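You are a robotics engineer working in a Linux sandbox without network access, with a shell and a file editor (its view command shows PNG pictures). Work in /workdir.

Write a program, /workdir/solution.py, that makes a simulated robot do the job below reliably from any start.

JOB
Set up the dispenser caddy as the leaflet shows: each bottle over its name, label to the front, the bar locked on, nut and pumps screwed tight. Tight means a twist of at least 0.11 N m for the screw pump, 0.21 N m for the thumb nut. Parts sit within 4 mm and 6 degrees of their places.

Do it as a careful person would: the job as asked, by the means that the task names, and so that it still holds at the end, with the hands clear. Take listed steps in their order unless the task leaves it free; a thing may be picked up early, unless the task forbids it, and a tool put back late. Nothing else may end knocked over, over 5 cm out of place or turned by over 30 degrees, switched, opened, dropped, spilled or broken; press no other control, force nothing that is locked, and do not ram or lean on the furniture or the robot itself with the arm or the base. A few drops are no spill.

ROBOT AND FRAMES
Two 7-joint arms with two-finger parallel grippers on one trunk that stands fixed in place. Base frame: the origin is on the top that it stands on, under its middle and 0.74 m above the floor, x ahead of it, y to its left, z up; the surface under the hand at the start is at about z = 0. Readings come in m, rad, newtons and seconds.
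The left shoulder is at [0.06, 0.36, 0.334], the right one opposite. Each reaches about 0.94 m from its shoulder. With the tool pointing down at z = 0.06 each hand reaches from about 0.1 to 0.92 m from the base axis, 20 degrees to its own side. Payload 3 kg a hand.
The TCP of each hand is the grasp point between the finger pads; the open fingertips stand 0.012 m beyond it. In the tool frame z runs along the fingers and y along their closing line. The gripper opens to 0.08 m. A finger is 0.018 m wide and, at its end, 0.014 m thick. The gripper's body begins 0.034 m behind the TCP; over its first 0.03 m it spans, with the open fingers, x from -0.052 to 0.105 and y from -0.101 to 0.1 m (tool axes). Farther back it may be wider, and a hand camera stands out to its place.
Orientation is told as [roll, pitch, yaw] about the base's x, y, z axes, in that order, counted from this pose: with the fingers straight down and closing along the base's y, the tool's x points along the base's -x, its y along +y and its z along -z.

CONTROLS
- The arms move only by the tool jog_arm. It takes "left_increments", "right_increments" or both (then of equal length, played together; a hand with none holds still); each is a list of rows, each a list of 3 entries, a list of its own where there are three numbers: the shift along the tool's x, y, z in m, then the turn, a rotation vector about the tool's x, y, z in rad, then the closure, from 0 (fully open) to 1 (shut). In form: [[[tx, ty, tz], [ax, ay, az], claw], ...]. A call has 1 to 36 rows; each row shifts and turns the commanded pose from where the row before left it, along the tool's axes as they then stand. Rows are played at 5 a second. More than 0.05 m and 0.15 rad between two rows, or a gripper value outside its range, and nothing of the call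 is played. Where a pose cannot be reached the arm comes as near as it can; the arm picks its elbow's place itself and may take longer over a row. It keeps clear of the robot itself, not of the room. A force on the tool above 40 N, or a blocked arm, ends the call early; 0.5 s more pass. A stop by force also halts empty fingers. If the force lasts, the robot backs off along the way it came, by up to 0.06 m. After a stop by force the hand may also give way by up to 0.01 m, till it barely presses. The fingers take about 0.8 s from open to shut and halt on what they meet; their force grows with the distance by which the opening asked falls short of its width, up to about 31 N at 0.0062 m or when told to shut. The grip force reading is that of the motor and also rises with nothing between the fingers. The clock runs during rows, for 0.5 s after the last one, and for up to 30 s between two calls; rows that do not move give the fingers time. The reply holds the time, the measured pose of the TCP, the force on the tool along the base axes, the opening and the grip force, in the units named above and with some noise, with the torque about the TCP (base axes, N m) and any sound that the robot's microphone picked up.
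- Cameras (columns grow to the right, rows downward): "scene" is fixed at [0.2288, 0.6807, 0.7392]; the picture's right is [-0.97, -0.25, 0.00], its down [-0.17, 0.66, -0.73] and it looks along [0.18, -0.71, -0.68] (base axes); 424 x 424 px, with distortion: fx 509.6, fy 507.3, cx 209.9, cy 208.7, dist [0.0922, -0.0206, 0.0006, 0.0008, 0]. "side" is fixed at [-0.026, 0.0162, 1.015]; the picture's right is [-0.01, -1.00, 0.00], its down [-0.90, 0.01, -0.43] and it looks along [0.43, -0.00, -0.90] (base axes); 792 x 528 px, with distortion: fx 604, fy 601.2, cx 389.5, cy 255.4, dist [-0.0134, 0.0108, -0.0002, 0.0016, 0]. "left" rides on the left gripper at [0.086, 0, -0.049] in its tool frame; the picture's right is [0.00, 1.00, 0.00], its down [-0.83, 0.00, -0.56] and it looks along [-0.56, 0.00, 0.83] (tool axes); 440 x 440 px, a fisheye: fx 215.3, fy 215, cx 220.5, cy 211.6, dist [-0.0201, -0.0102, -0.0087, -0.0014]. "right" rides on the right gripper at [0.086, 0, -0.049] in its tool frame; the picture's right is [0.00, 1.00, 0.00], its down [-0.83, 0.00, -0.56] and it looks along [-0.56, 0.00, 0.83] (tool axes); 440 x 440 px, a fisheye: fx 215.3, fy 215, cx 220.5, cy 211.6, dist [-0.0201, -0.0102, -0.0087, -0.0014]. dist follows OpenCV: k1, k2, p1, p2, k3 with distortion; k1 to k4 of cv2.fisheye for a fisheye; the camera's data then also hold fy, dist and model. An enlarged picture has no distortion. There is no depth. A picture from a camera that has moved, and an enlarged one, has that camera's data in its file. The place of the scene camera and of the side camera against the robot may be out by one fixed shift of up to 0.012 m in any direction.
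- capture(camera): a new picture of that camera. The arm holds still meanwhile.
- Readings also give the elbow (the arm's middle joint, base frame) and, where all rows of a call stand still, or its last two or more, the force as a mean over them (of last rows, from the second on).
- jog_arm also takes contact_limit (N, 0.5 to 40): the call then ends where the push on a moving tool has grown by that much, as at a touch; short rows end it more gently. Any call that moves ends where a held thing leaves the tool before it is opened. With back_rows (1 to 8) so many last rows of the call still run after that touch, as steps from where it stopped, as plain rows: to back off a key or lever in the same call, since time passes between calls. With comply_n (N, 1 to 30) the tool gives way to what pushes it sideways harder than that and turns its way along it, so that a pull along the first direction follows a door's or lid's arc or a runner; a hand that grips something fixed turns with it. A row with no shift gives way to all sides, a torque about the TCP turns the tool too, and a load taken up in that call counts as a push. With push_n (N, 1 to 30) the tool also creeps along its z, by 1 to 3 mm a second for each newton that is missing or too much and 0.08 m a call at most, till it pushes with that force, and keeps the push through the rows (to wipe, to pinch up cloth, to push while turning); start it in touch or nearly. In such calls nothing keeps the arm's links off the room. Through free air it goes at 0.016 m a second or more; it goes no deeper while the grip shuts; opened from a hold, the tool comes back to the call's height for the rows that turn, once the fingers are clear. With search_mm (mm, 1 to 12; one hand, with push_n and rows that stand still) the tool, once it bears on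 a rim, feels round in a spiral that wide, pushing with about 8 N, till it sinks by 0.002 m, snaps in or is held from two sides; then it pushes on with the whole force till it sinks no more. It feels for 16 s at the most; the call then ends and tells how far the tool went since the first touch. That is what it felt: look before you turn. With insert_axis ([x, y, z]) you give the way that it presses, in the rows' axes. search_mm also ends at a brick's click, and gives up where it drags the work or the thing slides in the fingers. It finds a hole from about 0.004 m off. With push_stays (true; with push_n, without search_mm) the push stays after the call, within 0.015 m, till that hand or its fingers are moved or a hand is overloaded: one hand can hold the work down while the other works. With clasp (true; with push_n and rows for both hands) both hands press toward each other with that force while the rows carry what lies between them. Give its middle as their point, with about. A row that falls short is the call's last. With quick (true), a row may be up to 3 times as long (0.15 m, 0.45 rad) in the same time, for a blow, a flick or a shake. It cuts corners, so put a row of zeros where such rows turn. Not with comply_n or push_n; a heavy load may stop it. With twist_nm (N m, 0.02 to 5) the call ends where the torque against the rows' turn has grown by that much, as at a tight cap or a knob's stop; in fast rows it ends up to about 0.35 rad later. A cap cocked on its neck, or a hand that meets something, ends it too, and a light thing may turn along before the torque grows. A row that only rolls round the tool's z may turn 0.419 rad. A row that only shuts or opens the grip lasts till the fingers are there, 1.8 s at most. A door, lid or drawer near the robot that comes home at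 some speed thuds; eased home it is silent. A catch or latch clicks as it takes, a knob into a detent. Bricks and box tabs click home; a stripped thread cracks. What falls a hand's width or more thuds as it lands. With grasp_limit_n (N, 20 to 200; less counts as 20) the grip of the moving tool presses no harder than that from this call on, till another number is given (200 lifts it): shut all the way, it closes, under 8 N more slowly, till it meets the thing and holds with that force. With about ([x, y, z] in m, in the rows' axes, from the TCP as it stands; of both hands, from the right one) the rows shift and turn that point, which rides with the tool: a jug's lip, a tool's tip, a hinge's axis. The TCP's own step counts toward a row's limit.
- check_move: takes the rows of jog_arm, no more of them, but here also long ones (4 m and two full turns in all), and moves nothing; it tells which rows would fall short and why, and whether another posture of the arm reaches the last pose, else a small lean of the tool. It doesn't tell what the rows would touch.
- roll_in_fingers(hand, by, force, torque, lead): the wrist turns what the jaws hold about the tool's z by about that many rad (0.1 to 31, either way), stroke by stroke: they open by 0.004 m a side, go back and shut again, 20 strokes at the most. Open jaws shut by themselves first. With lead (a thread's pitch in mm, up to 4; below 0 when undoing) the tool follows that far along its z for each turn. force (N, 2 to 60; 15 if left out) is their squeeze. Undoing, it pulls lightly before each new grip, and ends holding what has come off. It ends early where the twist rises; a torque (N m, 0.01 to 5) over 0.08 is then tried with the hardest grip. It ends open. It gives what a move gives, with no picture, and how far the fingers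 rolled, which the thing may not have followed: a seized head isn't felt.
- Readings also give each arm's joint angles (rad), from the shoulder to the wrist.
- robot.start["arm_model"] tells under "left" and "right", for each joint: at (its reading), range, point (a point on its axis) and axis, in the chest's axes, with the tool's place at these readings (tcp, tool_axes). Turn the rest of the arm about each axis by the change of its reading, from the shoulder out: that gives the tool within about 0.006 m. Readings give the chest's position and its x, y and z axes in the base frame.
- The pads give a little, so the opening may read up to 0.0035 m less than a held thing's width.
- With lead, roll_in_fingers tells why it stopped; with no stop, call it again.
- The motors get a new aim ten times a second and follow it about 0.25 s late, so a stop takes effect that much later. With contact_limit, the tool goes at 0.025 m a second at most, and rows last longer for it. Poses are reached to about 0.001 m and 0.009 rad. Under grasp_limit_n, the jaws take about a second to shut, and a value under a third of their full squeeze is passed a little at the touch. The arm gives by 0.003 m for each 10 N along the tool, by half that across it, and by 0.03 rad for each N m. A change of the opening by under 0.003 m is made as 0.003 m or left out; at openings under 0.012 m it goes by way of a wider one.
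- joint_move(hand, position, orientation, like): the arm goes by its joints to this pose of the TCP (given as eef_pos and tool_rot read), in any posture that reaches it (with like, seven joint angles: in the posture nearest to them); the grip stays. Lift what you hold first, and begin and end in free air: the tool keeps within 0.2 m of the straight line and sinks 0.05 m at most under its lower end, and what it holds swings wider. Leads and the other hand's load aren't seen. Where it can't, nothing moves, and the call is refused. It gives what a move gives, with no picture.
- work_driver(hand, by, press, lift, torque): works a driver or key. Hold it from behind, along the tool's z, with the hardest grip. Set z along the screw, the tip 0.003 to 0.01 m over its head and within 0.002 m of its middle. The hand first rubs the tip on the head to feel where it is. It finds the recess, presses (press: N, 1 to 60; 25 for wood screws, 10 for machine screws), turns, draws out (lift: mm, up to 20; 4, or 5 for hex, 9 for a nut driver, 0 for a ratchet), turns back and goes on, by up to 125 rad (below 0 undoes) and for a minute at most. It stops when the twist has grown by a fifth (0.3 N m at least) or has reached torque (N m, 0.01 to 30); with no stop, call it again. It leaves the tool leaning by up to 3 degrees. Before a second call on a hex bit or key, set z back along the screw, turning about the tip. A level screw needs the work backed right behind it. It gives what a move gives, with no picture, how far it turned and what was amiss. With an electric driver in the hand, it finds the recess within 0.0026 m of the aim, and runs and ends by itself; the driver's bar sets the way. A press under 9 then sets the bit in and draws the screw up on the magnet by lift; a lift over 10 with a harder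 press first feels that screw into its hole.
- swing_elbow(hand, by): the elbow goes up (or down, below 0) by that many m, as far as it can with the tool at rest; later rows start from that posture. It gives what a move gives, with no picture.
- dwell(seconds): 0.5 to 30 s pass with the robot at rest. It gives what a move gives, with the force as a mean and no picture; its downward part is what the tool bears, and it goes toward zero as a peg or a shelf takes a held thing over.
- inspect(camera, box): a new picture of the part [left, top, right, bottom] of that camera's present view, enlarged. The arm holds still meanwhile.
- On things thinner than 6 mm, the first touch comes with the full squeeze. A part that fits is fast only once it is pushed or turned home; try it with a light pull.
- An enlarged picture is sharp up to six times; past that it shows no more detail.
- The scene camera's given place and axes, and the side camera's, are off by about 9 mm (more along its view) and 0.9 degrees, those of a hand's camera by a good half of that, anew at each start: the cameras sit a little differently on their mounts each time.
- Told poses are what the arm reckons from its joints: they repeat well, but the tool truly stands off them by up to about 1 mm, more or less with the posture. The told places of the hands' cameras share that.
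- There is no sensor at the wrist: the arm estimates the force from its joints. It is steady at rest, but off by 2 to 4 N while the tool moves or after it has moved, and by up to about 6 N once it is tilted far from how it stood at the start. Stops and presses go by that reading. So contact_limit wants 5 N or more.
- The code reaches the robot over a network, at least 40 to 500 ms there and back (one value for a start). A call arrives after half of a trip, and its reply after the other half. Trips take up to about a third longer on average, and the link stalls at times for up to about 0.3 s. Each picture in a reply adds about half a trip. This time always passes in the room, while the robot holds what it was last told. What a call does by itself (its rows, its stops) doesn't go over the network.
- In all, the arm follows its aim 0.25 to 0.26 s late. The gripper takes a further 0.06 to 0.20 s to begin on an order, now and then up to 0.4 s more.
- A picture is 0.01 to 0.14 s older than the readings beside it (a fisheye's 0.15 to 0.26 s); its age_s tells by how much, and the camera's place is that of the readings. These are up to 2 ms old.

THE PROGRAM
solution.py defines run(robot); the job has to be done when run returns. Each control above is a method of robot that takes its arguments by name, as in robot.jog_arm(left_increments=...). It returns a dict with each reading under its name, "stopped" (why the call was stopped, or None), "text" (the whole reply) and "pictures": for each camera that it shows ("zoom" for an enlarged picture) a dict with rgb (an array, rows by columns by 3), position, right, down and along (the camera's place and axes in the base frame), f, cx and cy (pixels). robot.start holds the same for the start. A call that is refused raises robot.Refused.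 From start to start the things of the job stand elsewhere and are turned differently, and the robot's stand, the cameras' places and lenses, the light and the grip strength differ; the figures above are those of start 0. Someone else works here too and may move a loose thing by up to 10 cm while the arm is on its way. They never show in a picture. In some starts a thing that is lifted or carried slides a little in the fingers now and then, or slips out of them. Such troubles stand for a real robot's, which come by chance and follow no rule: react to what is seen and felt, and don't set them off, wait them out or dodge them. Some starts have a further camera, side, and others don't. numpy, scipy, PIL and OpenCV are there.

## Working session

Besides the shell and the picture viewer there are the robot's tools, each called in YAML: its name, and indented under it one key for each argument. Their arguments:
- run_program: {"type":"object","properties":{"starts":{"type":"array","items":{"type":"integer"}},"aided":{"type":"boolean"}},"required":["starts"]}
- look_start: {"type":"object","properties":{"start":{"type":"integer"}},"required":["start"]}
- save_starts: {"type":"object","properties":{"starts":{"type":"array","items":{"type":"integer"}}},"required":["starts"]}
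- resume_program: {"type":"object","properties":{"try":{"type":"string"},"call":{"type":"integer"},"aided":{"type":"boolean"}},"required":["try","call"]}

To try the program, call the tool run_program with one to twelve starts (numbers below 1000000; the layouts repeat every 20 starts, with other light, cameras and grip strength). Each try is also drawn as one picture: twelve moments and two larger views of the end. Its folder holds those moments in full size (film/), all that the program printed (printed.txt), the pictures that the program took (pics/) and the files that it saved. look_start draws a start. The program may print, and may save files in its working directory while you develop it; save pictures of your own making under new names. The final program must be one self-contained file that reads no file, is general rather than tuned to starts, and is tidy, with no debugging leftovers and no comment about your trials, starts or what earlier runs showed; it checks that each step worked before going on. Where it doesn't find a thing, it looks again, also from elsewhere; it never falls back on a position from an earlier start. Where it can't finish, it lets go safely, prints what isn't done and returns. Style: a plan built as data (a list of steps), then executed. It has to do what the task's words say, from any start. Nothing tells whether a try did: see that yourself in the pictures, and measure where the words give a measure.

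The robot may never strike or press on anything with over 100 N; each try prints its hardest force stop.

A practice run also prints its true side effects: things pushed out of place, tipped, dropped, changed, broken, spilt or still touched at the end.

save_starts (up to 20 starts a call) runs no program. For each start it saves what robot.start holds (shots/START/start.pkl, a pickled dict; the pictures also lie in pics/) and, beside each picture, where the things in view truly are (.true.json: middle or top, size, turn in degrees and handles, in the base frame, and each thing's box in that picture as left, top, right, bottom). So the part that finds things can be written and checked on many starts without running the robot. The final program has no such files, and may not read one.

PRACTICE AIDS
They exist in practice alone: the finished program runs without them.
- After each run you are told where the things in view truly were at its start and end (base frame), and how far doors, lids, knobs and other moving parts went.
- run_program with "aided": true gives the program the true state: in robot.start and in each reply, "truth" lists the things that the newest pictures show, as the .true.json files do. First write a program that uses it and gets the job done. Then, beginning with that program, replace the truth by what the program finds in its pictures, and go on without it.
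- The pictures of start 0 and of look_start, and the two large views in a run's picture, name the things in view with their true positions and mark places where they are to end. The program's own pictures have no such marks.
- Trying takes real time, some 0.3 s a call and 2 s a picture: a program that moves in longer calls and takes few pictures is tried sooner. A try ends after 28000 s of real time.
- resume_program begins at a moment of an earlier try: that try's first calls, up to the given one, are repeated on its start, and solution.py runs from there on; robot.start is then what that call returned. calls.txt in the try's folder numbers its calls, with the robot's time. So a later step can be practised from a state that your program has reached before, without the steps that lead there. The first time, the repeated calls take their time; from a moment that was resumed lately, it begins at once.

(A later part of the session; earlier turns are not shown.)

```bash
cd /workdir && cat src/a_geom.py src/b_models.py
```

```text
"""Set up the dispenser caddy: bottles, locking bar, thumb nut and pumps.

The hand cameras find each thing by its coloured silhouette and then place it by its edges.
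The job is a list of steps (PLAN, at the end); every step is checked before the next begins.
Lengths are in metres, angles in radians, poses are 4 x 4 matrices.
"""
import heapq
import itertools
from dataclasses import dataclass, field, replace
from functools import cached_property, lru_cache

import cv2
import numpy as np
from scipy.optimize import least_squares
from scipy.spatial import ConvexHull
from scipy.spatial.transform import Rotation

# ------------------------------------------------------------------- poses

X, Y, Z = np.eye(3)
TURN = 2 * np.pi
HALF, QUARTER = TURN / 2, TURN / 4
DOWN = np.diag([-1.0, 1.0, -1.0])


def rotation(vector):
    return cv2.Rodrigues(np.array(vector, float))[0]


def rotation_vector(matrix):
    return Rotation.from_matrix(matrix).as_rotvec()


def frame(position=(0, 0, 0), axes=None):
    pose = np.eye(4)
    pose[:3, 3] = position
    if axes is not None:
        pose[:3, :3] = axes
    return pose


def spin(vector):
    return frame(axes=rotation(vector))


def standing(position, yaw):
    return frame(position, rotation(yaw * Z))


def inverse(pose):
    return frame(-pose[:3, :3].T @ pose[:3, 3], pose[:3, :3].T)


def apply(pose, points):
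    return np.asarray(points, float) @ pose[:3, :3].T + pose[:3, 3]


def shifted(pose, offset):
    return frame(pose[:3, 3] + offset, pose[:3, :3])


def nudged(pose, step, pivot):
    """The pose turned by step[3:] about a pivot and shifted by step[:3], in base axes."""
    turn = rotation(step[3:])
    return frame(pivot + turn @ (pose[:3, 3] - pivot) + step[:3], turn @ pose[:3, :3])


def step_between(a, b, pivot):
    """The step that nudges pose a into pose b."""
    change = b @ inverse(a)
    return np.r_[apply(change, pivot) - pivot, rotation_vector(change[:3, :3])]


def separation(a, b):
    """Distance and angle between two poses."""
    step = step_between(a, b, a[:3, 3])
    return np.linalg.norm(step[:3]), np.linalg.norm(step[3:])


def between(a, b, length, angle):
    """Poses on the straight way from a (left out) to b, at most this length and angle apart."""
    step = step_between(a, b, a[:3, 3])
    count = int(max(np.linalg.norm(step[:3]) / length, np.linalg.norm(step[3:]) / angle)) + 1
    return [nudged(a, step * (i + 1) / count, a[:3, 3]) for i in range(count)]


def along_path(poses, length, angle):
    return [pose for a, b in zip(poses, poses[1:]) for pose in between(a, b, length, angle)]


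def wrap(angle):
    return (angle + HALF) % TURN - HALF


def heading(vector):
    return np.arctan2(vector[1], vector[0])


def compass(angle):
    return np.array([np.cos(angle), np.sin(angle), 0.0])


def angles(count):
    return np.arange(count) * TURN / count


def tilt_of(pose):
    return np.arccos(np.clip(pose[2, 2], -1, 1))


def turn_onto(a, b):
    """The shortest rotation vector that takes one direction to another."""
    axis = np.cross(a, b)
    return unit(axis) * np.arctan2(np.linalg.norm(axis), a @ b)


def unit(vector):
    return vector / (np.linalg.norm(vector, axis=-1, keepdims=True) + 1e-12)


# ------------------------------------------------------------------ shapes


def edge_samples(a, b, one_face, other_face):
    """Rows of point, direction and the normals of the two faces, about every 3 mm of an edge."""
    count = int(np.linalg.norm(b - a) / 0.003 + 0.6) or 1
    share = (np.arange(count)[:, None] + 0.5) / count
    return np.hstack([a + share * (b - a), np.tile(np.r_[unit(b - a), one_face, other_face], (count, 1))])


class Solid:
    """A convex body: the hull of some corners."""

    def __init__(self, corners, colour=None):
        self.corners, self.colour = np.array(corners, float), colour
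        self.hull = ConvexHull(self.corners)
        planes = np.unique(self.hull.equations.round(6) + 0.0, axis=0)
        self.normals, self.offsets = planes[:, :3], planes[:, 3]
        self.middle = self.corners.mean(0)
        self.radius = np.linalg.norm(self.corners - self.middle, axis=1).max()

    def moved(self, pose):
        return Solid(apply(pose, self.corners), self.colour)

    def distance(self, points):
        """At most the true distance of each point; below zero inside."""
        return (points @ self.normals.T + self.offsets).max(-1)

    def entry(self, eye, rays, margin):
        """How far each unit ray runs until it enters the body, grown by a margin."""
        depth = np.full(len(rays), np.inf)
        towards = self.middle - eye
        near = np.flatnonzero(towards @ towards - (rays @ towards) ** 2 < (self.radius + 2 * abs(margin)) ** 2)
        rate = rays[near] @ self.normals.T + 1e-12
        crossing = (margin - self.normals @ eye - self.offsets) / rate
        enter = np.where(rate < 0, crossing, -np.inf).max(1)
        leave = np.where(rate > 0, crossing, np.inf).min(1)
        depth[near] = np.where((enter < leave) & (enter > 0), enter, np.inf)
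        return depth

    def edges(self):
        normals = self.hull.equations[:, :3]
        for face, (corners, neighbours) in enumerate(zip(self.hull.simplices, self.hull.neighbors)):
            for k, other in enumerate(neighbours):
                if other > face and normals[face] @ normals[other] < 0.9999:
                    yield edge_samples(*self.corners[np.delete(corners, k)], normals[face], normals[other])

    def skin(self, spacing):
        points = []
        for triangle in self.corners[self.hull.simplices]:
            count = int(np.linalg.norm(triangle - triangle[[1, 2, 0]], axis=1).max() / spacing) + 1
            i, j = np.triu_indices(count + 1)
            points.append(np.c_[i, j - i, count - j] / count @ triangle)
        points = np.vstack([self.corners] + points)
        return points[np.unique((points / spacing).round(), axis=0, return_index=True)[1]]


def box(xs, ys, zs, colour=None, bevel=0.0):
    """A cuboid; each extent is a pair, or a single number for a half width."""
    low, high = np.array([extent if np.ndim(extent) else (-extent, extent) for extent in (xs, ys, zs)]).T
    signs = np.array(list(itertools.product((-1, 1), repeat=3)))
    corners = [(low + high) / 2 + signs * ((high - low) / 2 - bevel * (1 - axis)) for axis in np.eye(3)]
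    return Solid(np.unique(np.vstack(corners), axis=0), colour)


def ring(radius, z, x=0.0, sides=24):
    return np.array([(x, 0, z) + radius * compass(angle) for angle in angles(sides)])


def lathe(profile, colour=None, x=0.0, sides=24):
    """A round body about an upright axis, from pairs of radius and height."""
    return Solid(np.vstack([ring(radius, z, x, sides) for radius, z in profile]), colour)


def rod(radius, bottom, top, colour=None, x=0.0, sides=24):
    return lathe([(radius, bottom), (radius, top)], colour, x, sides)


class Shape:
    """Solids, the rims of their openings (corners and facing, along z) and holes that one can see through.

    A turned shape looks the same from all round its z.
    """

    def __init__(self, solids, rims=(), holes=(), spacing=0.004, turned=False):
        self.solids, self.rims, self.holes, self.spacing, self.turned = solids, rims, holes, spacing, turned
        self.corners = np.vstack([solid.corners for solid in self.solids])
        self.low, self.high = self.corners.min(0), self.corners.max(0)
        self.middle = (self.low + self.high) / 2
        self.radius = np.linalg.norm(self.corners - self.middle, axis=1).max()
        self.colours = list(dict.fromkeys(solid.colour for solid in self.solids))

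    @cached_property
    def skin(self):
        points = np.vstack([solid.skin(self.spacing) for solid in self.solids])
        for corners, facing in self.rims:
            points = points[Solid(np.vstack([corners + 0.001 * facing, corners - 0.01 * facing])).distance(points) > 0]
        return points

    @cached_property
    def edge_table(self):
        rims = [edge_samples(corners[i - 1], corners[i], facing, 0 * Z)
                for corners, facing in self.rims for i in range(len(corners))]
        return np.vstack(rims + [edge for solid in self.solids for edge in solid.edges()])

    def distance(self, points):
        return np.min([solid.distance(points) for solid in self.solids], 0)

    def entry(self, eye, rays, margin):
        return np.min([solid.entry(eye, rays, margin) for solid in self.solids], 0)

    def edges(self, eye):
        """Points and directions of the edges that an eye sees, and which of them are outlines."""
        points, along, one_face, other_face = np.split(self.edge_table, 4, axis=1)
        one, other = [np.sum((eye - points) * face, 1) > 0 for face in (one_face, other_face)]
        outline = one != other
        index = np.flatnonzero(outline | one & (np.sum(one_face * other_face, 1) < 0.85))
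        depth = np.linalg.norm(points[index] - eye, axis=1)
        index = index[self.entry(eye, unit(points[index] - eye), -0.0002) > depth]
        return points[index], along[index], outline[index]


@dataclass(eq=False)
class Thing:
    shape: Shape
    pose: np.ndarray = None

    @property
    def middle(self):
        return apply(self.pose, self.shape.middle)

    @property
    def corners(self):
        return apply(self.pose, self.shape.corners)

    def entry(self, eye, rays, margin):
        return self.shape.entry(apply(inverse(self.pose), eye), rays @ self.pose[:3, :3], margin)


def lowest(shape, pose):
    return apply(pose, shape.corners)[:, 2].min()


def unhidden(eye, points, things, margin=-0.0003):
    rays, depth = unit(points - eye), np.linalg.norm(points - eye, axis=1)
    seen = np.ones(len(points), bool)
    for thing in things:
        seen[seen] = thing.entry(eye, rays[seen], margin) > depth[seen]
    return seen


# ------------------------------------------------------------------ models
# Each thing stands on its own z = 0; x runs along the caddy towards the post, -y is the front.

POCKETS = {'shampoo': -0.096, 'conditioner': -0.026, 'body wash': 0.044}
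POST = 0.112
POCKET_FLOOR, CADDY_TOP, POST_TOP, BAR_TOP, STUD_TOP = 0.008, 0.024, 0.098, 0.104, 0.118
BAR_MIDDLE = 0.003
NUT_LOOSE, NUT_PITCH = 0.111, 0.00125
COLLAR_TIGHT, COLLAR_LOOSE, COLLAR_PITCH = 0.108, 0.114, 0.003
TUBE = 0.078
STAND_HOLES, STAND_TOP = (-0.065, 0.0, 0.065), 0.094
LABEL, LETTERED = ((-0.017, 0.017), (0.029, 0.066)), 0.012
BOTTLE_HALF = 0.023
REST_TOP = 0.012
PUMP_ROLL, PUMP_SLOPE = 1.17, 0.0
FINGER_ROOM = 0.011
SHOULDERS = {'left': np.array([0.06, 0.36, 0.334]), 'right': np.array([0.06, -0.36, 0.334])}
CAMERA, CAMERA_SLANT = np.array([0.086, 0, -0.049]), 0.597


def square(half, z, x):
    return np.array([(x + i * half, j * half, z) for i, j in ((-1, -1), (1, -1), (1, 1), (-1, 1))])


def caddy_shape():
    stud = lathe([(0.0039, POST_TOP), (0.0039, STUD_TOP - 0.001), (0.003, STUD_TOP)], 'brass', POST, 16)
    return Shape([box(0.13, 0.034, (0, CADDY_TOP), 'dark'), rod(0.008, CADDY_TOP, POST_TOP, 'brass', POST), stud],
                 [(square(0.0245, CADDY_TOP, x), Z) for x in POCKETS.values()])


def bottle_shape(colour):
    """The upright faces of a white bottle take on the colour of the table: they count as pale."""
    return Shape([box(BOTTLE_HALF, BOTTLE_HALF, (0, 0.090), 'pale' if colour == 'white' else colour, 0.0015),
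                  lathe([(0.011, 0.090), (0.0114, 0.110), (0.0103, 0.112)], colour)], [(ring(0.0088, 0.112), Z)])


def bar_shape():
    holes = [(0.013, x - BAR_MIDDLE) for x in POCKETS.values()] + [(0.0048, POST - BAR_MIDDLE)]
    return Shape([box(0.123, 0.019, (0, 0.006), 'brass')],
                 [(ring(radius, z, x), facing) for radius, x in holes for z, facing in ((0, -Z), (0.006, Z))],
                 [ring(radius - 0.001, 0.003, x) for radius, x in holes])


def nut_shape():
    wheel = lathe([(0.014, 0.007), (0.0148, 0.008), (0.0148, 0.020), (0.014, 0.021)], 'brass')
    return Shape([wheel, rod(0.009, 0, 0.007, 'brass')], [(ring(0.0045, 0), -Z)], turned=True)


def pump_shape():
    """Its z = 0 is the underside of the collar."""
    collar = lathe([(0.0146, 0), (0.0146, 0.0192), (0.0138, 0.020)], 'brass')
    head = lathe([(0.0085, 0.029), (0.0097, 0.0305), (0.0097, 0.0395), (0.0082, 0.041)], 'brass')
    spout = rod(0.0034, 0.008, 0.0305, 'brass', sides=12).moved(frame(0.0365 * Z, rotation(QUARTER * X)))
    nozzle = rod(0.003, 0.029, 0.0375, 'brass', sides=12).moved(frame(-0.030 * Y))
    return Shape([collar, rod(0.004, 0.020, 0.029, 'brass', sides=12), head, spout, nozzle,
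                  rod(0.0025, -TUBE, 0, 'white', sides=12)], spacing=0.003)


def stand_shape():
    walls = [box(xs, 0.024, (0.008, 0.086), 'wood') for xs in ((-0.095, -0.086), (0.086, 0.095))]
    return Shape([box(0.095, 0.045, (0, 0.008), 'wood'), box(0.095, 0.024, (0.086, STAND_TOP), 'wood')] + walls,
                 [(ring(0.004, STAND_TOP, x, 12), Z) for x in STAND_HOLES])


def rest_shape():
    ends = [box(xs, 0.026, (0, 0.012), 'wood') for xs in ((-0.0745, -0.0665), (0.0665, 0.0745))]
    return Shape([box(0.0665, 0.004, (0, 0.012), 'wood')] + ends)


def leaflet_shape():
    outline = ((-0.096, 0), (0.089, 0.265), (0.096, 0))
    return Shape([Solid([(x, y, z) for x in (-0.21, 0.21) for y, z in outline], 'print')], spacing=0.01)


@lru_cache(None)
def hand_shape(millimetres):
    """The gripper at an opening, in the tool's frame."""
    solids = [box(0.021, 0.101, (-0.055, -0.034)), box(0.032, 0.103, (-0.108, -0.048)),
              box((-0.052, -0.03), 0.03, (-0.092, -0.046)), box((0.074, 0.106), 0.015, (-0.078, -0.04)),
              box((0.03, 0.09), 0.009, (-0.13, -0.066)), rod(0.052, -0.26, -0.105, sides=12)]
    for side in (-1, 1):
        def slab(half, inner, outer, z):
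            return [(x, side * (millimetres / 2000 + y), z) for x in (-half, half) for y in (inner, outer)]
        solids += [Solid(slab(0.009, 0, 0.014, 0.012) + slab(0.009, 0, 0.015, -0.007)),
                   Solid(slab(0.0095, 0.007, 0.016, -0.004) + slab(0.0105, 0.017, 0.032, -0.022)),
                   Solid(slab(0.0105, 0.011, 0.032, -0.022) + slab(0.0105, 0.011, 0.034, -0.036))]
    return Shape(solids)


def hand_at(pose, opening):
    return Thing(hand_shape(round(opening * 1000)), pose)


def limb(a, b, radius):
    return Thing(Shape([rod(radius, 0, np.linalg.norm(b - a), sides=8)]), frame(a, rotation(turn_onto(Z, b - a))))


def robot_body():
    """The feet of both arms and the mast between them."""
    foot = Shape([rod(0.07, 0, 0.42, sides=12), box((-0.155, 0.04), 0.095, (0, 0.11))], spacing=0.012)
    mast = Shape([rod(0.055, 0, 0.04, sides=12), box((-0.04, 0.045), 0.035, (0, 0.7))], spacing=0.008)
    return [Thing(foot, frame(shoulder * (1, 1, 0))) for shoulder in SHOULDERS.values()] + [Thing(mast, frame())]


@dataclass(eq=False)
class Item(Thing):
    """A thing on the table, with what is known about finding and handling it."""
    name: str = ''
    rests: tuple = (frame(),)   # the poses in which it rests, but for their place and yaw
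    twins: tuple = ()           # changes of its pose that are hard to tell from afar
    same: tuple = (frame(),)    # changes of its pose that leave its shape as it is
    spots: tuple = ()           # points at which it can be gripped
    sides: int = 0              # how many ways round its z the fingers can close on it
    girth: float = 0.0          # its width between the fingers then
    length: float = 0.0         # the length, up from its z = 0, over which it can also be pinched end to end
    tries: int = 0              # how often it has been reached for

    def width(self, grasp):
        return self.length if abs(grasp[2, 1]) > 0.7 else self.girth

    def opening(self, grasp):
        return self.width(grasp) + FINGER_ROOM


def lying(shape, roll=0.0, slope=0.0):
    """The pose of a shape on the table, its z along -y."""
    pose = spin((QUARTER - slope) * X) @ spin(roll * Z)
    return shifted(pose, -lowest(shape, pose) * Z)


def overturned(shape):
    return frame(shape.high[2] * Z, rotation(HALF * X))


def make_bottle(name, colour):
    shape = bottle_shape(colour)
    return Item(shape, name=name + ' bottle', rests=(frame(), lying(shape)), same=[spin(a * Z) for a in angles(4)],
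                spots=[0.085 * Z, 0.07 * Z], sides=4, girth=2 * BOTTLE_HALF)


def make_bar():
    shape = bar_shape()
    return Item(shape, name='bar', rests=(frame(), frame(REST_TOP * Z)), same=(frame(), overturned(shape)),
                twins=[frame(z * Z) @ spin(a * Z) for z in (0, -REST_TOP, REST_TOP) for a in (0, HALF)][1:],
                spots=[np.array([x, 0, 0.004]) for x in (0.006, -0.064, 0.075)], sides=2, girth=0.038)


def make_nut():
    shape = nut_shape()
    return Item(shape, name='nut', rests=(frame(), overturned(shape), lying(shape)), twins=[overturned(shape)],
                spots=[0.0145 * Z, 0.0075 * Z], sides=12, girth=0.03)


def make_pump():
    shape = pump_shape()
    return Item(shape, name='pump', rests=[lying(shape, roll, PUMP_SLOPE) for roll in (-PUMP_ROLL, PUMP_ROLL)],
                spots=[0.016 * Z, 0.01 * Z], sides=12, girth=0.0295, length=0.041)
```

```bash
cd /workdir && cat src/e_arm.py
```

```text
# ------------------------------------------------------------------- arms

BRISK, CARRYING, SLOW, GENTLE = (0.045, 0.14), (0.025, 0.1), (0.005, 0.05), (0.001, 0.02)
FULL_OPENING = 0.08
OVERHANG = 0.08     # how far the arm may go beyond the right side of the table
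PARKING = {'left': frame((0.32, 0.56, 0.52), DOWN), 'right': frame((0.36, -0.36, 0.56), DOWN)}
LEVERS = np.array([0.4, 0.4, 0.3, 0.3, 0.1, 0.15, 0.1])     # about how far each joint moves the hand per radian


class Trouble(Exception):
    """Something did not go as it should."""


def line_of(points, count=5):
    """Points spread along the lines that join some points."""
    return np.vstack([np.linspace(a, b, count) for a, b in zip(points, points[1:])])


class Room:
    """What a moving arm has to keep clear of: things, walls and the other arm where that is parked."""

    def __init__(self, scene):
        self.scene = scene
        self.points = np.vstack([apply(thing.pose, thing.shape.skin) for thing in scene.things])

    def gap(self, thing):
        """How far a thing is from other things and the walls, up to 0.04."""
        local = apply(inverse(thing.pose), self.points[np.abs(self.points - thing.middle).max(1) < thing.shape.radius + 0.04])
        near = local[((local > thing.shape.low - 0.04) & (local < thing.shape.high + 0.04)).all(1)]
        return min(thing.shape.distance(near).min(initial=0.04), self.wall_gap(thing.corners))

    def wall_gap(self, points):
        return min(points[:, 1].min() - self.scene.right + OVERHANG, self.scene.back - points[:, 0].max())

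    def arm_gap(self, arm, pose):
        wrist, elbow = arm.joints(pose)
        offsets, along = self.points[self.points[:, 2] > wrist[2] - 0.1] - wrist, elbow - wrist
        offsets -= np.clip(offsets @ along / (along @ along), 0, 0.7)[:, None] * along
        apart = np.linalg.norm(arm.skeleton(pose)[:, None] - arm.other.parked_skeleton, axis=2).min()
        return min(np.linalg.norm(offsets, axis=1).min(initial=1), wrist[2], apart - 0.11,
                   self.wall_gap(np.array([wrist, elbow]))) - 0.07

    def clearance(self, arm, poses, opening, load=None, hopeless=0.0):
        """The least gap on a way of the hand; a load is a thing with its pose in the tool's frame."""
        least = 0.04
        for pose in poses:
            hand = hand_at(pose, opening)
            least = min(least, self.gap(hand), self.arm_gap(arm, pose), 4 * hand.corners[:, 2].min())
            if load:
                carried = Thing(load.shape, pose @ load.pose)
                least = min(least, self.gap(carried), carried.corners[:, 2].min())
            if least < hopeless:
                break
        return least


class Linkage:
    """The joints of an arm, from the shoulder to the wrist."""

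    def __init__(self, model, chest):
        self.points, self.axes = np.add(model['point'], chest), unit(np.array(model['axis']))
        self.zero, (self.low, self.high) = np.array(model['at']), np.transpose(model['range'])
        self.sense = np.sign(self.axes[0, 2])
        self.tool = frame(np.add(model['tcp'], chest), Rotation.from_matrix(np.transpose(model['tool_axes'])).as_matrix())

    def forward(self, posture):
        """The tool's pose, and a point and the axis of each joint."""
        pose, points, axes = frame(), [], []
        for point, axis, turn in zip(self.points, self.axes, posture - self.zero):
            points.append(apply(pose, point))
            axes.append(pose[:3, :3] @ axis)
            pose = nudged(pose, np.r_[0, 0, 0, turn * axes[-1]], points[-1])
        return pose @ self.tool, np.array(points), np.array(axes)

    def solve(self, pose, posture):
        """The posture near a given one that reaches a pose with the elbow up, or None."""
        upright = np.array([0, 0, 1, 0, 0.16, 0, 0])
        for _ in range(20):
            tool, points, axes = self.forward(posture)
            miss = step_between(tool, pose, tool[:3, 3]) * np.repeat((300, 60), 3)
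            jacobian = np.c_[300 * np.cross(axes, tool[:3, 3] - points), 60 * axes]
            step = np.linalg.solve(jacobian @ jacobian.T + np.diag(upright + 0.05), jacobian @ miss - upright * posture)
            posture = np.clip(posture + step / max(1, 2 * np.abs(step).max()), self.low + 0.06, self.high - 0.06)
            if np.abs(step).max() < 0.01 and np.linalg.norm(miss) < 0.5:
                return posture if abs(posture[2]) < 0.5 else None
        return None


class Rig:
    """The robot with its newest readings."""

    def __init__(self, robot):
        self.robot, self.readings = robot, dict(robot.start)
        self.arms = {side: Arm(self, side) for side in SHOULDERS}

    def call(self, control, **arguments):
        try:
            reply = getattr(self.robot, control)(**arguments)
        except self.robot.Refused as refusal:
            raise Trouble(f'{control} was refused: {refusal}') from refusal
        self.readings.update(reply)
        return reply


class Arm:
    def __init__(self, rig, side):
        self.rig, self.side, self.shoulder, self.mount = rig, side, SHOULDERS[side], Mount()
        self.closure = float(np.clip(1 - self.opening / FULL_OPENING, 0, 1))
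        self.linkage = Linkage(rig.readings['arm_model'][side], rig.readings['chest position'])
        self.held = self.grasp = None

    def reading(self, name):
        return np.array(self.rig.readings[f'{self.side}_{name}'], float)

    @property
    def pose(self):
        return frame(self.reading('eef_pos'), Rotation.from_euler('xyz', self.reading('tool_rot')).as_matrix() @ DOWN)

    @property
    def opening(self):
        return float(self.reading('gripper_width'))

    @property
    def load(self):
        return self.held and Thing(self.held.shape, inverse(self.grasp))

    @property
    def other(self):
        return next(arm for arm in self.rig.arms.values() if arm is not self)

    @cached_property
    def parked_skeleton(self):
        return self.skeleton(PARKING[self.side])

    def twist(self, pose):
        """How far the wrist is turned from the middle of its range."""
        axes = rotation(-heading(pose[:3, 3] - self.shoulder) * Z) @ pose[:3, :3] @ DOWN
        return wrap(self.linkage.sense * heading(rotation(turn_onto(axes[:, 2], Z)) @ axes[:, 0]) - TURN / 8)

    def posture(self, pose):
        guess = [self.linkage.sense * heading(pose[:3, 3] - self.shoulder), 0, 0, 2.2, 0, 1, -self.twist(pose) - TURN / 8]
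        return self.linkage.solve(pose, np.array(guess))

    def joints(self, pose, elbow=None):
        """About where the wrist and the elbow are at a pose."""
        axis = pose[:3, 2]
        flange = pose[:3, 3] - 0.2104 * axis
        outward = compass(heading(flange - self.shoulder)) + 0.3 * Z if elbow is None else flange - elbow
        wrist = flange - 0.088 * unit(outward - (outward @ axis) * axis)
        span, direction = np.linalg.norm(wrist - self.shoulder), unit(wrist - self.shoulder)
        along = (span ** 2 + 0.3266 ** 2 - 0.3928 ** 2) / (2 * span)
        rise = np.sqrt(max(0.3266 ** 2 - along ** 2, 0)) * unit(Z - direction[2] * direction)
        return wrist, self.shoulder + along * direction + rise

    def skeleton(self, pose):
        wrist, elbow = self.joints(pose)
        return line_of([self.shoulder, elbow, wrist, apply(pose, -0.2 * Z), apply(pose, -0.06 * Z)])

    def strain(self, pose):
        """How awkward a pose is for this arm; infinite where it is out of reach."""
        wrist, twist, lean = self.joints(pose)[0], abs(self.twist(pose)), HALF - tilt_of(pose)
        span, apart = (np.linalg.norm(wrist - self.shoulder * (1, sign, 1)) for sign in (1, -1))
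        if twist > 2.6 or lean > 1.05 or not 0.18 < span < 0.715:
            return np.inf
        excess = (twist - 1.9) / 0.6, (0.31 - span) / 0.06, (span - 0.6) / 0.08, (0.48 - apart) / 0.12
        return sum(max(value, 0) ** 2 for value in excess) + 2 * lean ** 2 + 0.5 * span

    def body(self):
        elbow = self.reading('elbow')
        wrist = self.joints(self.pose, elbow)[0]
        return [hand_at(self.pose, self.opening), limb(self.shoulder, elbow, 0.085), limb(elbow, wrist, 0.075)]

    def route(self, start, goal, room, opening, load=None):
        """The lowest clear way, or None: straight up to a first pose, by the joints to the last but one, and down."""
        for height, bulge in itertools.product((0, 0.06, 0.1, 0.14, 0.17, 0.2, 0.23, 0.27, 0.31, 0.36, 0.43), (0, 0.08)):
            stops = [shifted(pose, max(height - pose[2, 3], 0) * Z) for pose in (start, goal)]
            postures = [self.posture(pose) for pose in stops]
            if bulge and all(posture is not None for posture in postures):
                midway = self.linkage.forward(np.mean(postures, 0))[0]
                stops.insert(1, shifted(midway, bulge * compass(heading(midway[:3, 3] - self.shoulder))))
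                postures.insert(1, self.posture(stops[1]))
            if any(posture is None for posture in postures):
                continue
            poses = (self.linkage.forward(posture)[0] for a, b in zip(postures, postures[1:])
                     for posture in np.linspace(a, b, int(np.abs(b - a) @ LEVERS / 0.03) + 2))
            needed = 0.02 if height < 0.3 else min(0.02, room.clearance(self, stops[:1], opening, load) - 0.005)
            if room.clearance(self, poses, opening, load, needed) > needed:
                upright = between(start, stops[0], 0.02, 1) + between(stops[-1], goal, 0.02, 1)
                clear = room.clearance(self, upright, opening) > 0.003
                return stops + [goal] if clear and all(self.posture(pose) is not None for pose in upright[::-3]) else None
        return None

    def travel(self, route):
        self.go(route[:1])
        posture = self.posture(route[0])
        if np.abs(self.reading('joint angles') - posture).max() > 0.25:
            self.swing(route[0], posture)
        for stop in route[1:-1]:
            last, posture = posture, self.posture(stop)
            for halt in np.linspace(last, posture, int(np.abs(posture - last)[:6].max() / 0.7) + 2)[1:-1]:
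                self.swing(self.linkage.forward(halt)[0], halt)
            self.swing(stop, posture)
        self.go(route[-1:])

    def swing(self, pose, posture):
        orientation = Rotation.from_matrix(pose[:3, :3] @ DOWN).as_euler('xyz')
        reply = self.rig.call('joint_move', hand=self.side, position=pose[:3, 3].tolist(),
                              orientation=orientation.tolist(), like=posture.tolist())
        self.follow_load()
        if reply['stopped']:
            raise Trouble(f'the {self.side} arm was stopped: {reply["stopped"]}')

    def rows(self, poses):
        steps = [inverse(a) @ b for a, b in zip([self.pose] + poses, poses)]
        rows = [[step[:3, 3].round(6).tolist(), rotation_vector(step[:3, :3]).round(6).tolist(), self.closure]
                for step in steps]
        return {f'{self.side}_increments': rows}

    def reaches(self, *poses):
        verdicts = (self.rig.call('check_move', **self.rows([pose]))['text'] for pose in poses)
        return (all(self.posture(pose) is not None for pose in poses)
                and all('every row is in reach' in text or 'another posture' in text for text in verdicts))

    def move(self, path, pace, **limits):
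        """Follow a path; returns why the robot stopped on the way, or None."""
        setbacks = 0
        while path:
            poses = along_path([self.pose] + path, *pace)
            now, path = poses[:36], poses[36:]
            stopped = self.rig.call('jog_arm', **self.rows(now), **limits)['stopped']
            self.follow_load()
            if stopped:
                return stopped
            misses = [np.dot(separation(self.pose, pose), (1, 0.15)) for pose in now]
            if misses[-1] > 0.012:
                setbacks, path = setbacks + 1, now[np.argmin(misses):] + path
                if setbacks > 3:
                    raise Trouble(f'the {self.side} arm cannot get there')
        return None

    def go(self, path, pace=None, **limits):
        if len(path) == 1 and np.dot(separation(self.pose, path[0]), (1, 0.1)) < 0.002:
            return
        stopped = self.move(path, pace or (CARRYING if self.held else BRISK), **limits)
        if stopped:
            raise Trouble(f'the {self.side} arm was stopped: {stopped}')

    def trim(self, pose):
        """Take up what the last move has left over."""
        for _ in range(2):
            if np.dot(separation(self.pose, pose), (1, 0.08)) > 0.0006:
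                self.go([pose, pose], SLOW)

    def follow_load(self):
        if self.held:
            item, item.pose = self.held, self.pose @ inverse(self.grasp)
            if abs(self.opening - item.width(self.grasp)) > 0.006:
                if self.opening < 0.003:
                    self.held = item.pose = None
                raise Trouble(f'the {item.name} is not held as it should be')

    def grip(self, opening, force=200):
        self.closure = float(1 - opening / FULL_OPENING)
        self.rig.call('jog_arm', **self.rows([self.pose]), grasp_limit_n=force)
        self.rig.call('dwell', seconds=0.6)

    def open(self):
        if self.closure:
            self.grip(FULL_OPENING)

    def look(self, points=None):
        """A view of the hand's camera, with the part around some points enlarged."""
        self.rig.call('dwell', seconds=0.6)
        self.follow_load()
        picture = self.rig.call('capture', camera=self.side)['pictures'][self.side]
        view = View(picture, self.mount, [thing for arm in self.rig.arms.values() for thing in arm.body()])
        if points is not None:
            pixels = np.clip(view.project(points), 0, view.size)
            half = int(np.clip(np.ptp(pixels, axis=0).max() / 2 + 12, 37, 150))
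            centre = np.clip((pixels.min(0) + pixels.max(0)) / 2, half, view.size - half).astype(int)
            zoom = self.rig.call('inspect', camera=self.side, box=np.r_[centre - half, centre + half].tolist())
            view.detail = View(zoom['pictures']['zoom'], self.mount, view.screens)
        return view
```

```bash
cd /workdir && cat src/f_plan.py
```

```text
# ---------------------------------------------------------- planning moves

STANDOFF = 0.07
SNUG = 0.0015


@dataclass(eq=False)
class Place:
    """Where a part can be put: a pose on another thing or, with no anchor, on the table."""
    offset: np.ndarray
    anchor: Item = None
    stops: tuple = (0.025,)     # heights above it from which the hand takes aim
    slack: float = 0.003        # how much higher the part may come to rest
    cost: float = 0.0           # how awkward it is to go on from here
    aside: float = 0.0          # how far the hand steps aside at the first stop to see past the part

    @property
    def pose(self):
        return self.anchor.pose @ self.offset if self.anchor else self.offset

    def entrance(self, grasp):
        return shifted(self.pose, self.stops[0] * Z) @ grasp @ frame(self.aside * Y)

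    def holds(self, part):
        """Whether a part sits here; a screwed part may have any yaw, and may have sunk along its thread."""
        step = step_between(self.pose, part.pose, part.pose[:3, 3])
        turn = tilt_of(part.pose) if part.sides > 4 else np.linalg.norm(step[3:])
        return np.hypot(*step[:2]) < 0.004 and -0.01 < step[2] < 0.0035 and turn < 0.1


def backed(pose, distance=STANDOFF):
    return pose @ frame(-distance * Z)


def hand_fits(arm, pose, opening, room):
    """How much room the hand has on its way in to a pose, or out of it."""
    return room.clearance(arm, [backed(pose, back) for back in (0, 0.012, 0.025, 0.045, STANDOFF)], opening)


def cramp(gap):
    return max(0.008 - gap, 0) / 0.006 if gap > SNUG else np.inf


def holds_on(part, pose):
    """For each direction from which the hand can come at a part: costs and grasps, the hand's poses in its frame."""
    up, holds = pose[2, :3], []
    first = heading(up) if part.sides > 4 and abs(up[2]) < 0.98 else 0.0
    for side, lean in itertools.product(first + angles(part.sides), angles(24)):
        axes = rotation(side * Z) @ rotation(lean * Y) @ DOWN
        holds.append([(0.3 * rank + 40 * back, backed(frame(spot, axes), back))
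                      for rank, spot in enumerate(part.spots) for back in (0, 0.0025, 0.005, 0.0095)])
    for side, end in itertools.product(first + angles(24 * bool(part.length)), (QUARTER, -QUARTER)):
        holds.append([(3, backed(frame(part.length / 2 * Z, rotation(side * Z) @ rotation(end * X)), 0.0163))])
    return [[(cost + 4 * abs(up @ grasp[:3, 1]), grasp) for cost, grasp in group] for group in holds
            if up @ group[0][1][:3, 2] < -0.55 and abs(up @ group[0][1][:3, 1]) < 0.6]


def cheapest_first(options, refine):
    """Refine options, each a cost and more, into variants that cost no less; yields these from the cheapest on."""
    waiting, count = [], itertools.count()
    for option in sorted(options, key=lambda option: option[0]) + [(np.inf,)]:
        while waiting and waiting[0][0] <= option[0]:
            yield heapq.heappop(waiting)[2]
        if option[0] == np.inf:
            return
        for variant in refine(*option):
            if variant[0] < np.inf:
                heapq.heappush(waiting, (variant[0], next(count), variant))


def ways_out(part, room):
    """Lists of offsets along which a part comes free of its neighbours, the plainest first."""
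    axis = part.pose[:3, 2]
    ways = [[(0.03 - part.shape.low[2]) * axis]] if axis[2] > 0.95 else []
    ways.append([0.04 * Z])
    for distance, direction in itertools.product((0.02, 0.045, 0.075, 0.11), [axis, -axis, *map(compass, angles(12))]):
        slide = 0.003 * Z + distance * direction
        if slide[2] > 0:
            ways.append([0.003 * Z, slide, slide + 0.04 * Z])
    allowed = min(room.gap(part), 0) - 0.0015
    for way in ways:
        poses = along_path([shifted(part.pose, offset) for offset in [0 * Z] + way + [way[-1] + 0.1 * Z]], 0.005, 1)
        if all(room.gap(Thing(part.shape, pose)) > allowed for pose in poses):
            yield way


def way_to_place(arm, part, grasp, start, place, room):
    """The hand's route with a part to the entrance of a place, or None where it does not fit."""
    hand, entrance = place.pose @ grasp, place.entrance(grasp)
    gap = room.clearance(arm, between(hand, entrance, 0.015, 1), part.width(grasp))
    if min(gap, hand_fits(arm, hand, part.opening(grasp), room)) > SNUG:
        return arm.route(start, entrance, room, part.width(grasp), Thing(part.shape, inverse(grasp)))
    return None


def free_spots(room, radius):
    """For each arm, the spot of the table within easy reach that has the most room around it."""
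    low = room.points[room.points[:, 2] < 0.2, :2]
    for shoulder in SHOULDERS.values():
        spots = [shoulder * (1, 1, 0) + reach * compass(bearing)
                 for reach in np.arange(0.32, 0.52, 0.03) for bearing in np.arange(-1.5, 1.55, 0.1)]
        gaps = [min(np.linalg.norm(low - spot[:2], axis=1).min(), room.wall_gap(spot[None]) - 0.06, 0.16)
                - 0.05 * np.linalg.norm(spot[:2] - (0.35, 0.7 * shoulder[1])) if room.scene.on_table(spot, 0.12) else 0
                for spot in spots]
        if max(gaps) > radius:
            yield spots[np.argmax(gaps)]


def viewpoints(centre):
    """Cost, eye and the hand's poses that put its camera there with a point in view."""
    for azimuth, slant, distance in itertools.product(angles(16), (0.5, 0.8), (0.22, 0.3, 0.4)):
        eye = centre + distance * (np.sin(slant) * compass(azimuth) + np.cos(slant) * Z)
        for dip, skew in ((0, 0), (-0.3, 0), (0.3, 0), (0, -0.6), (0, 0.6)):
            axes = rotation((azimuth + HALF + skew) * Z) @ rotation((CAMERA_SLANT - slant + dip) * Y) @ DOWN
            yield 5 * distance + abs(dip) + abs(skew), tuple(eye), frame(eye - axes @ CAMERA, axes)


def marks_on(item):
    """Points of an item that are worth seeing, with the directions that they face."""
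    if item.sides == 4:
        return map(np.array, zip(*[(grid[i, j], outward) for grid, outward in label_faces(item)
                                   for i in (0, -1) for j in (0, -1)]))
    outward = np.array([compass(angle) for angle in angles(16)])
    return apply(item.pose, item.spots[0] if item.spots else item.shape.middle) + 0.012 * outward, outward
```

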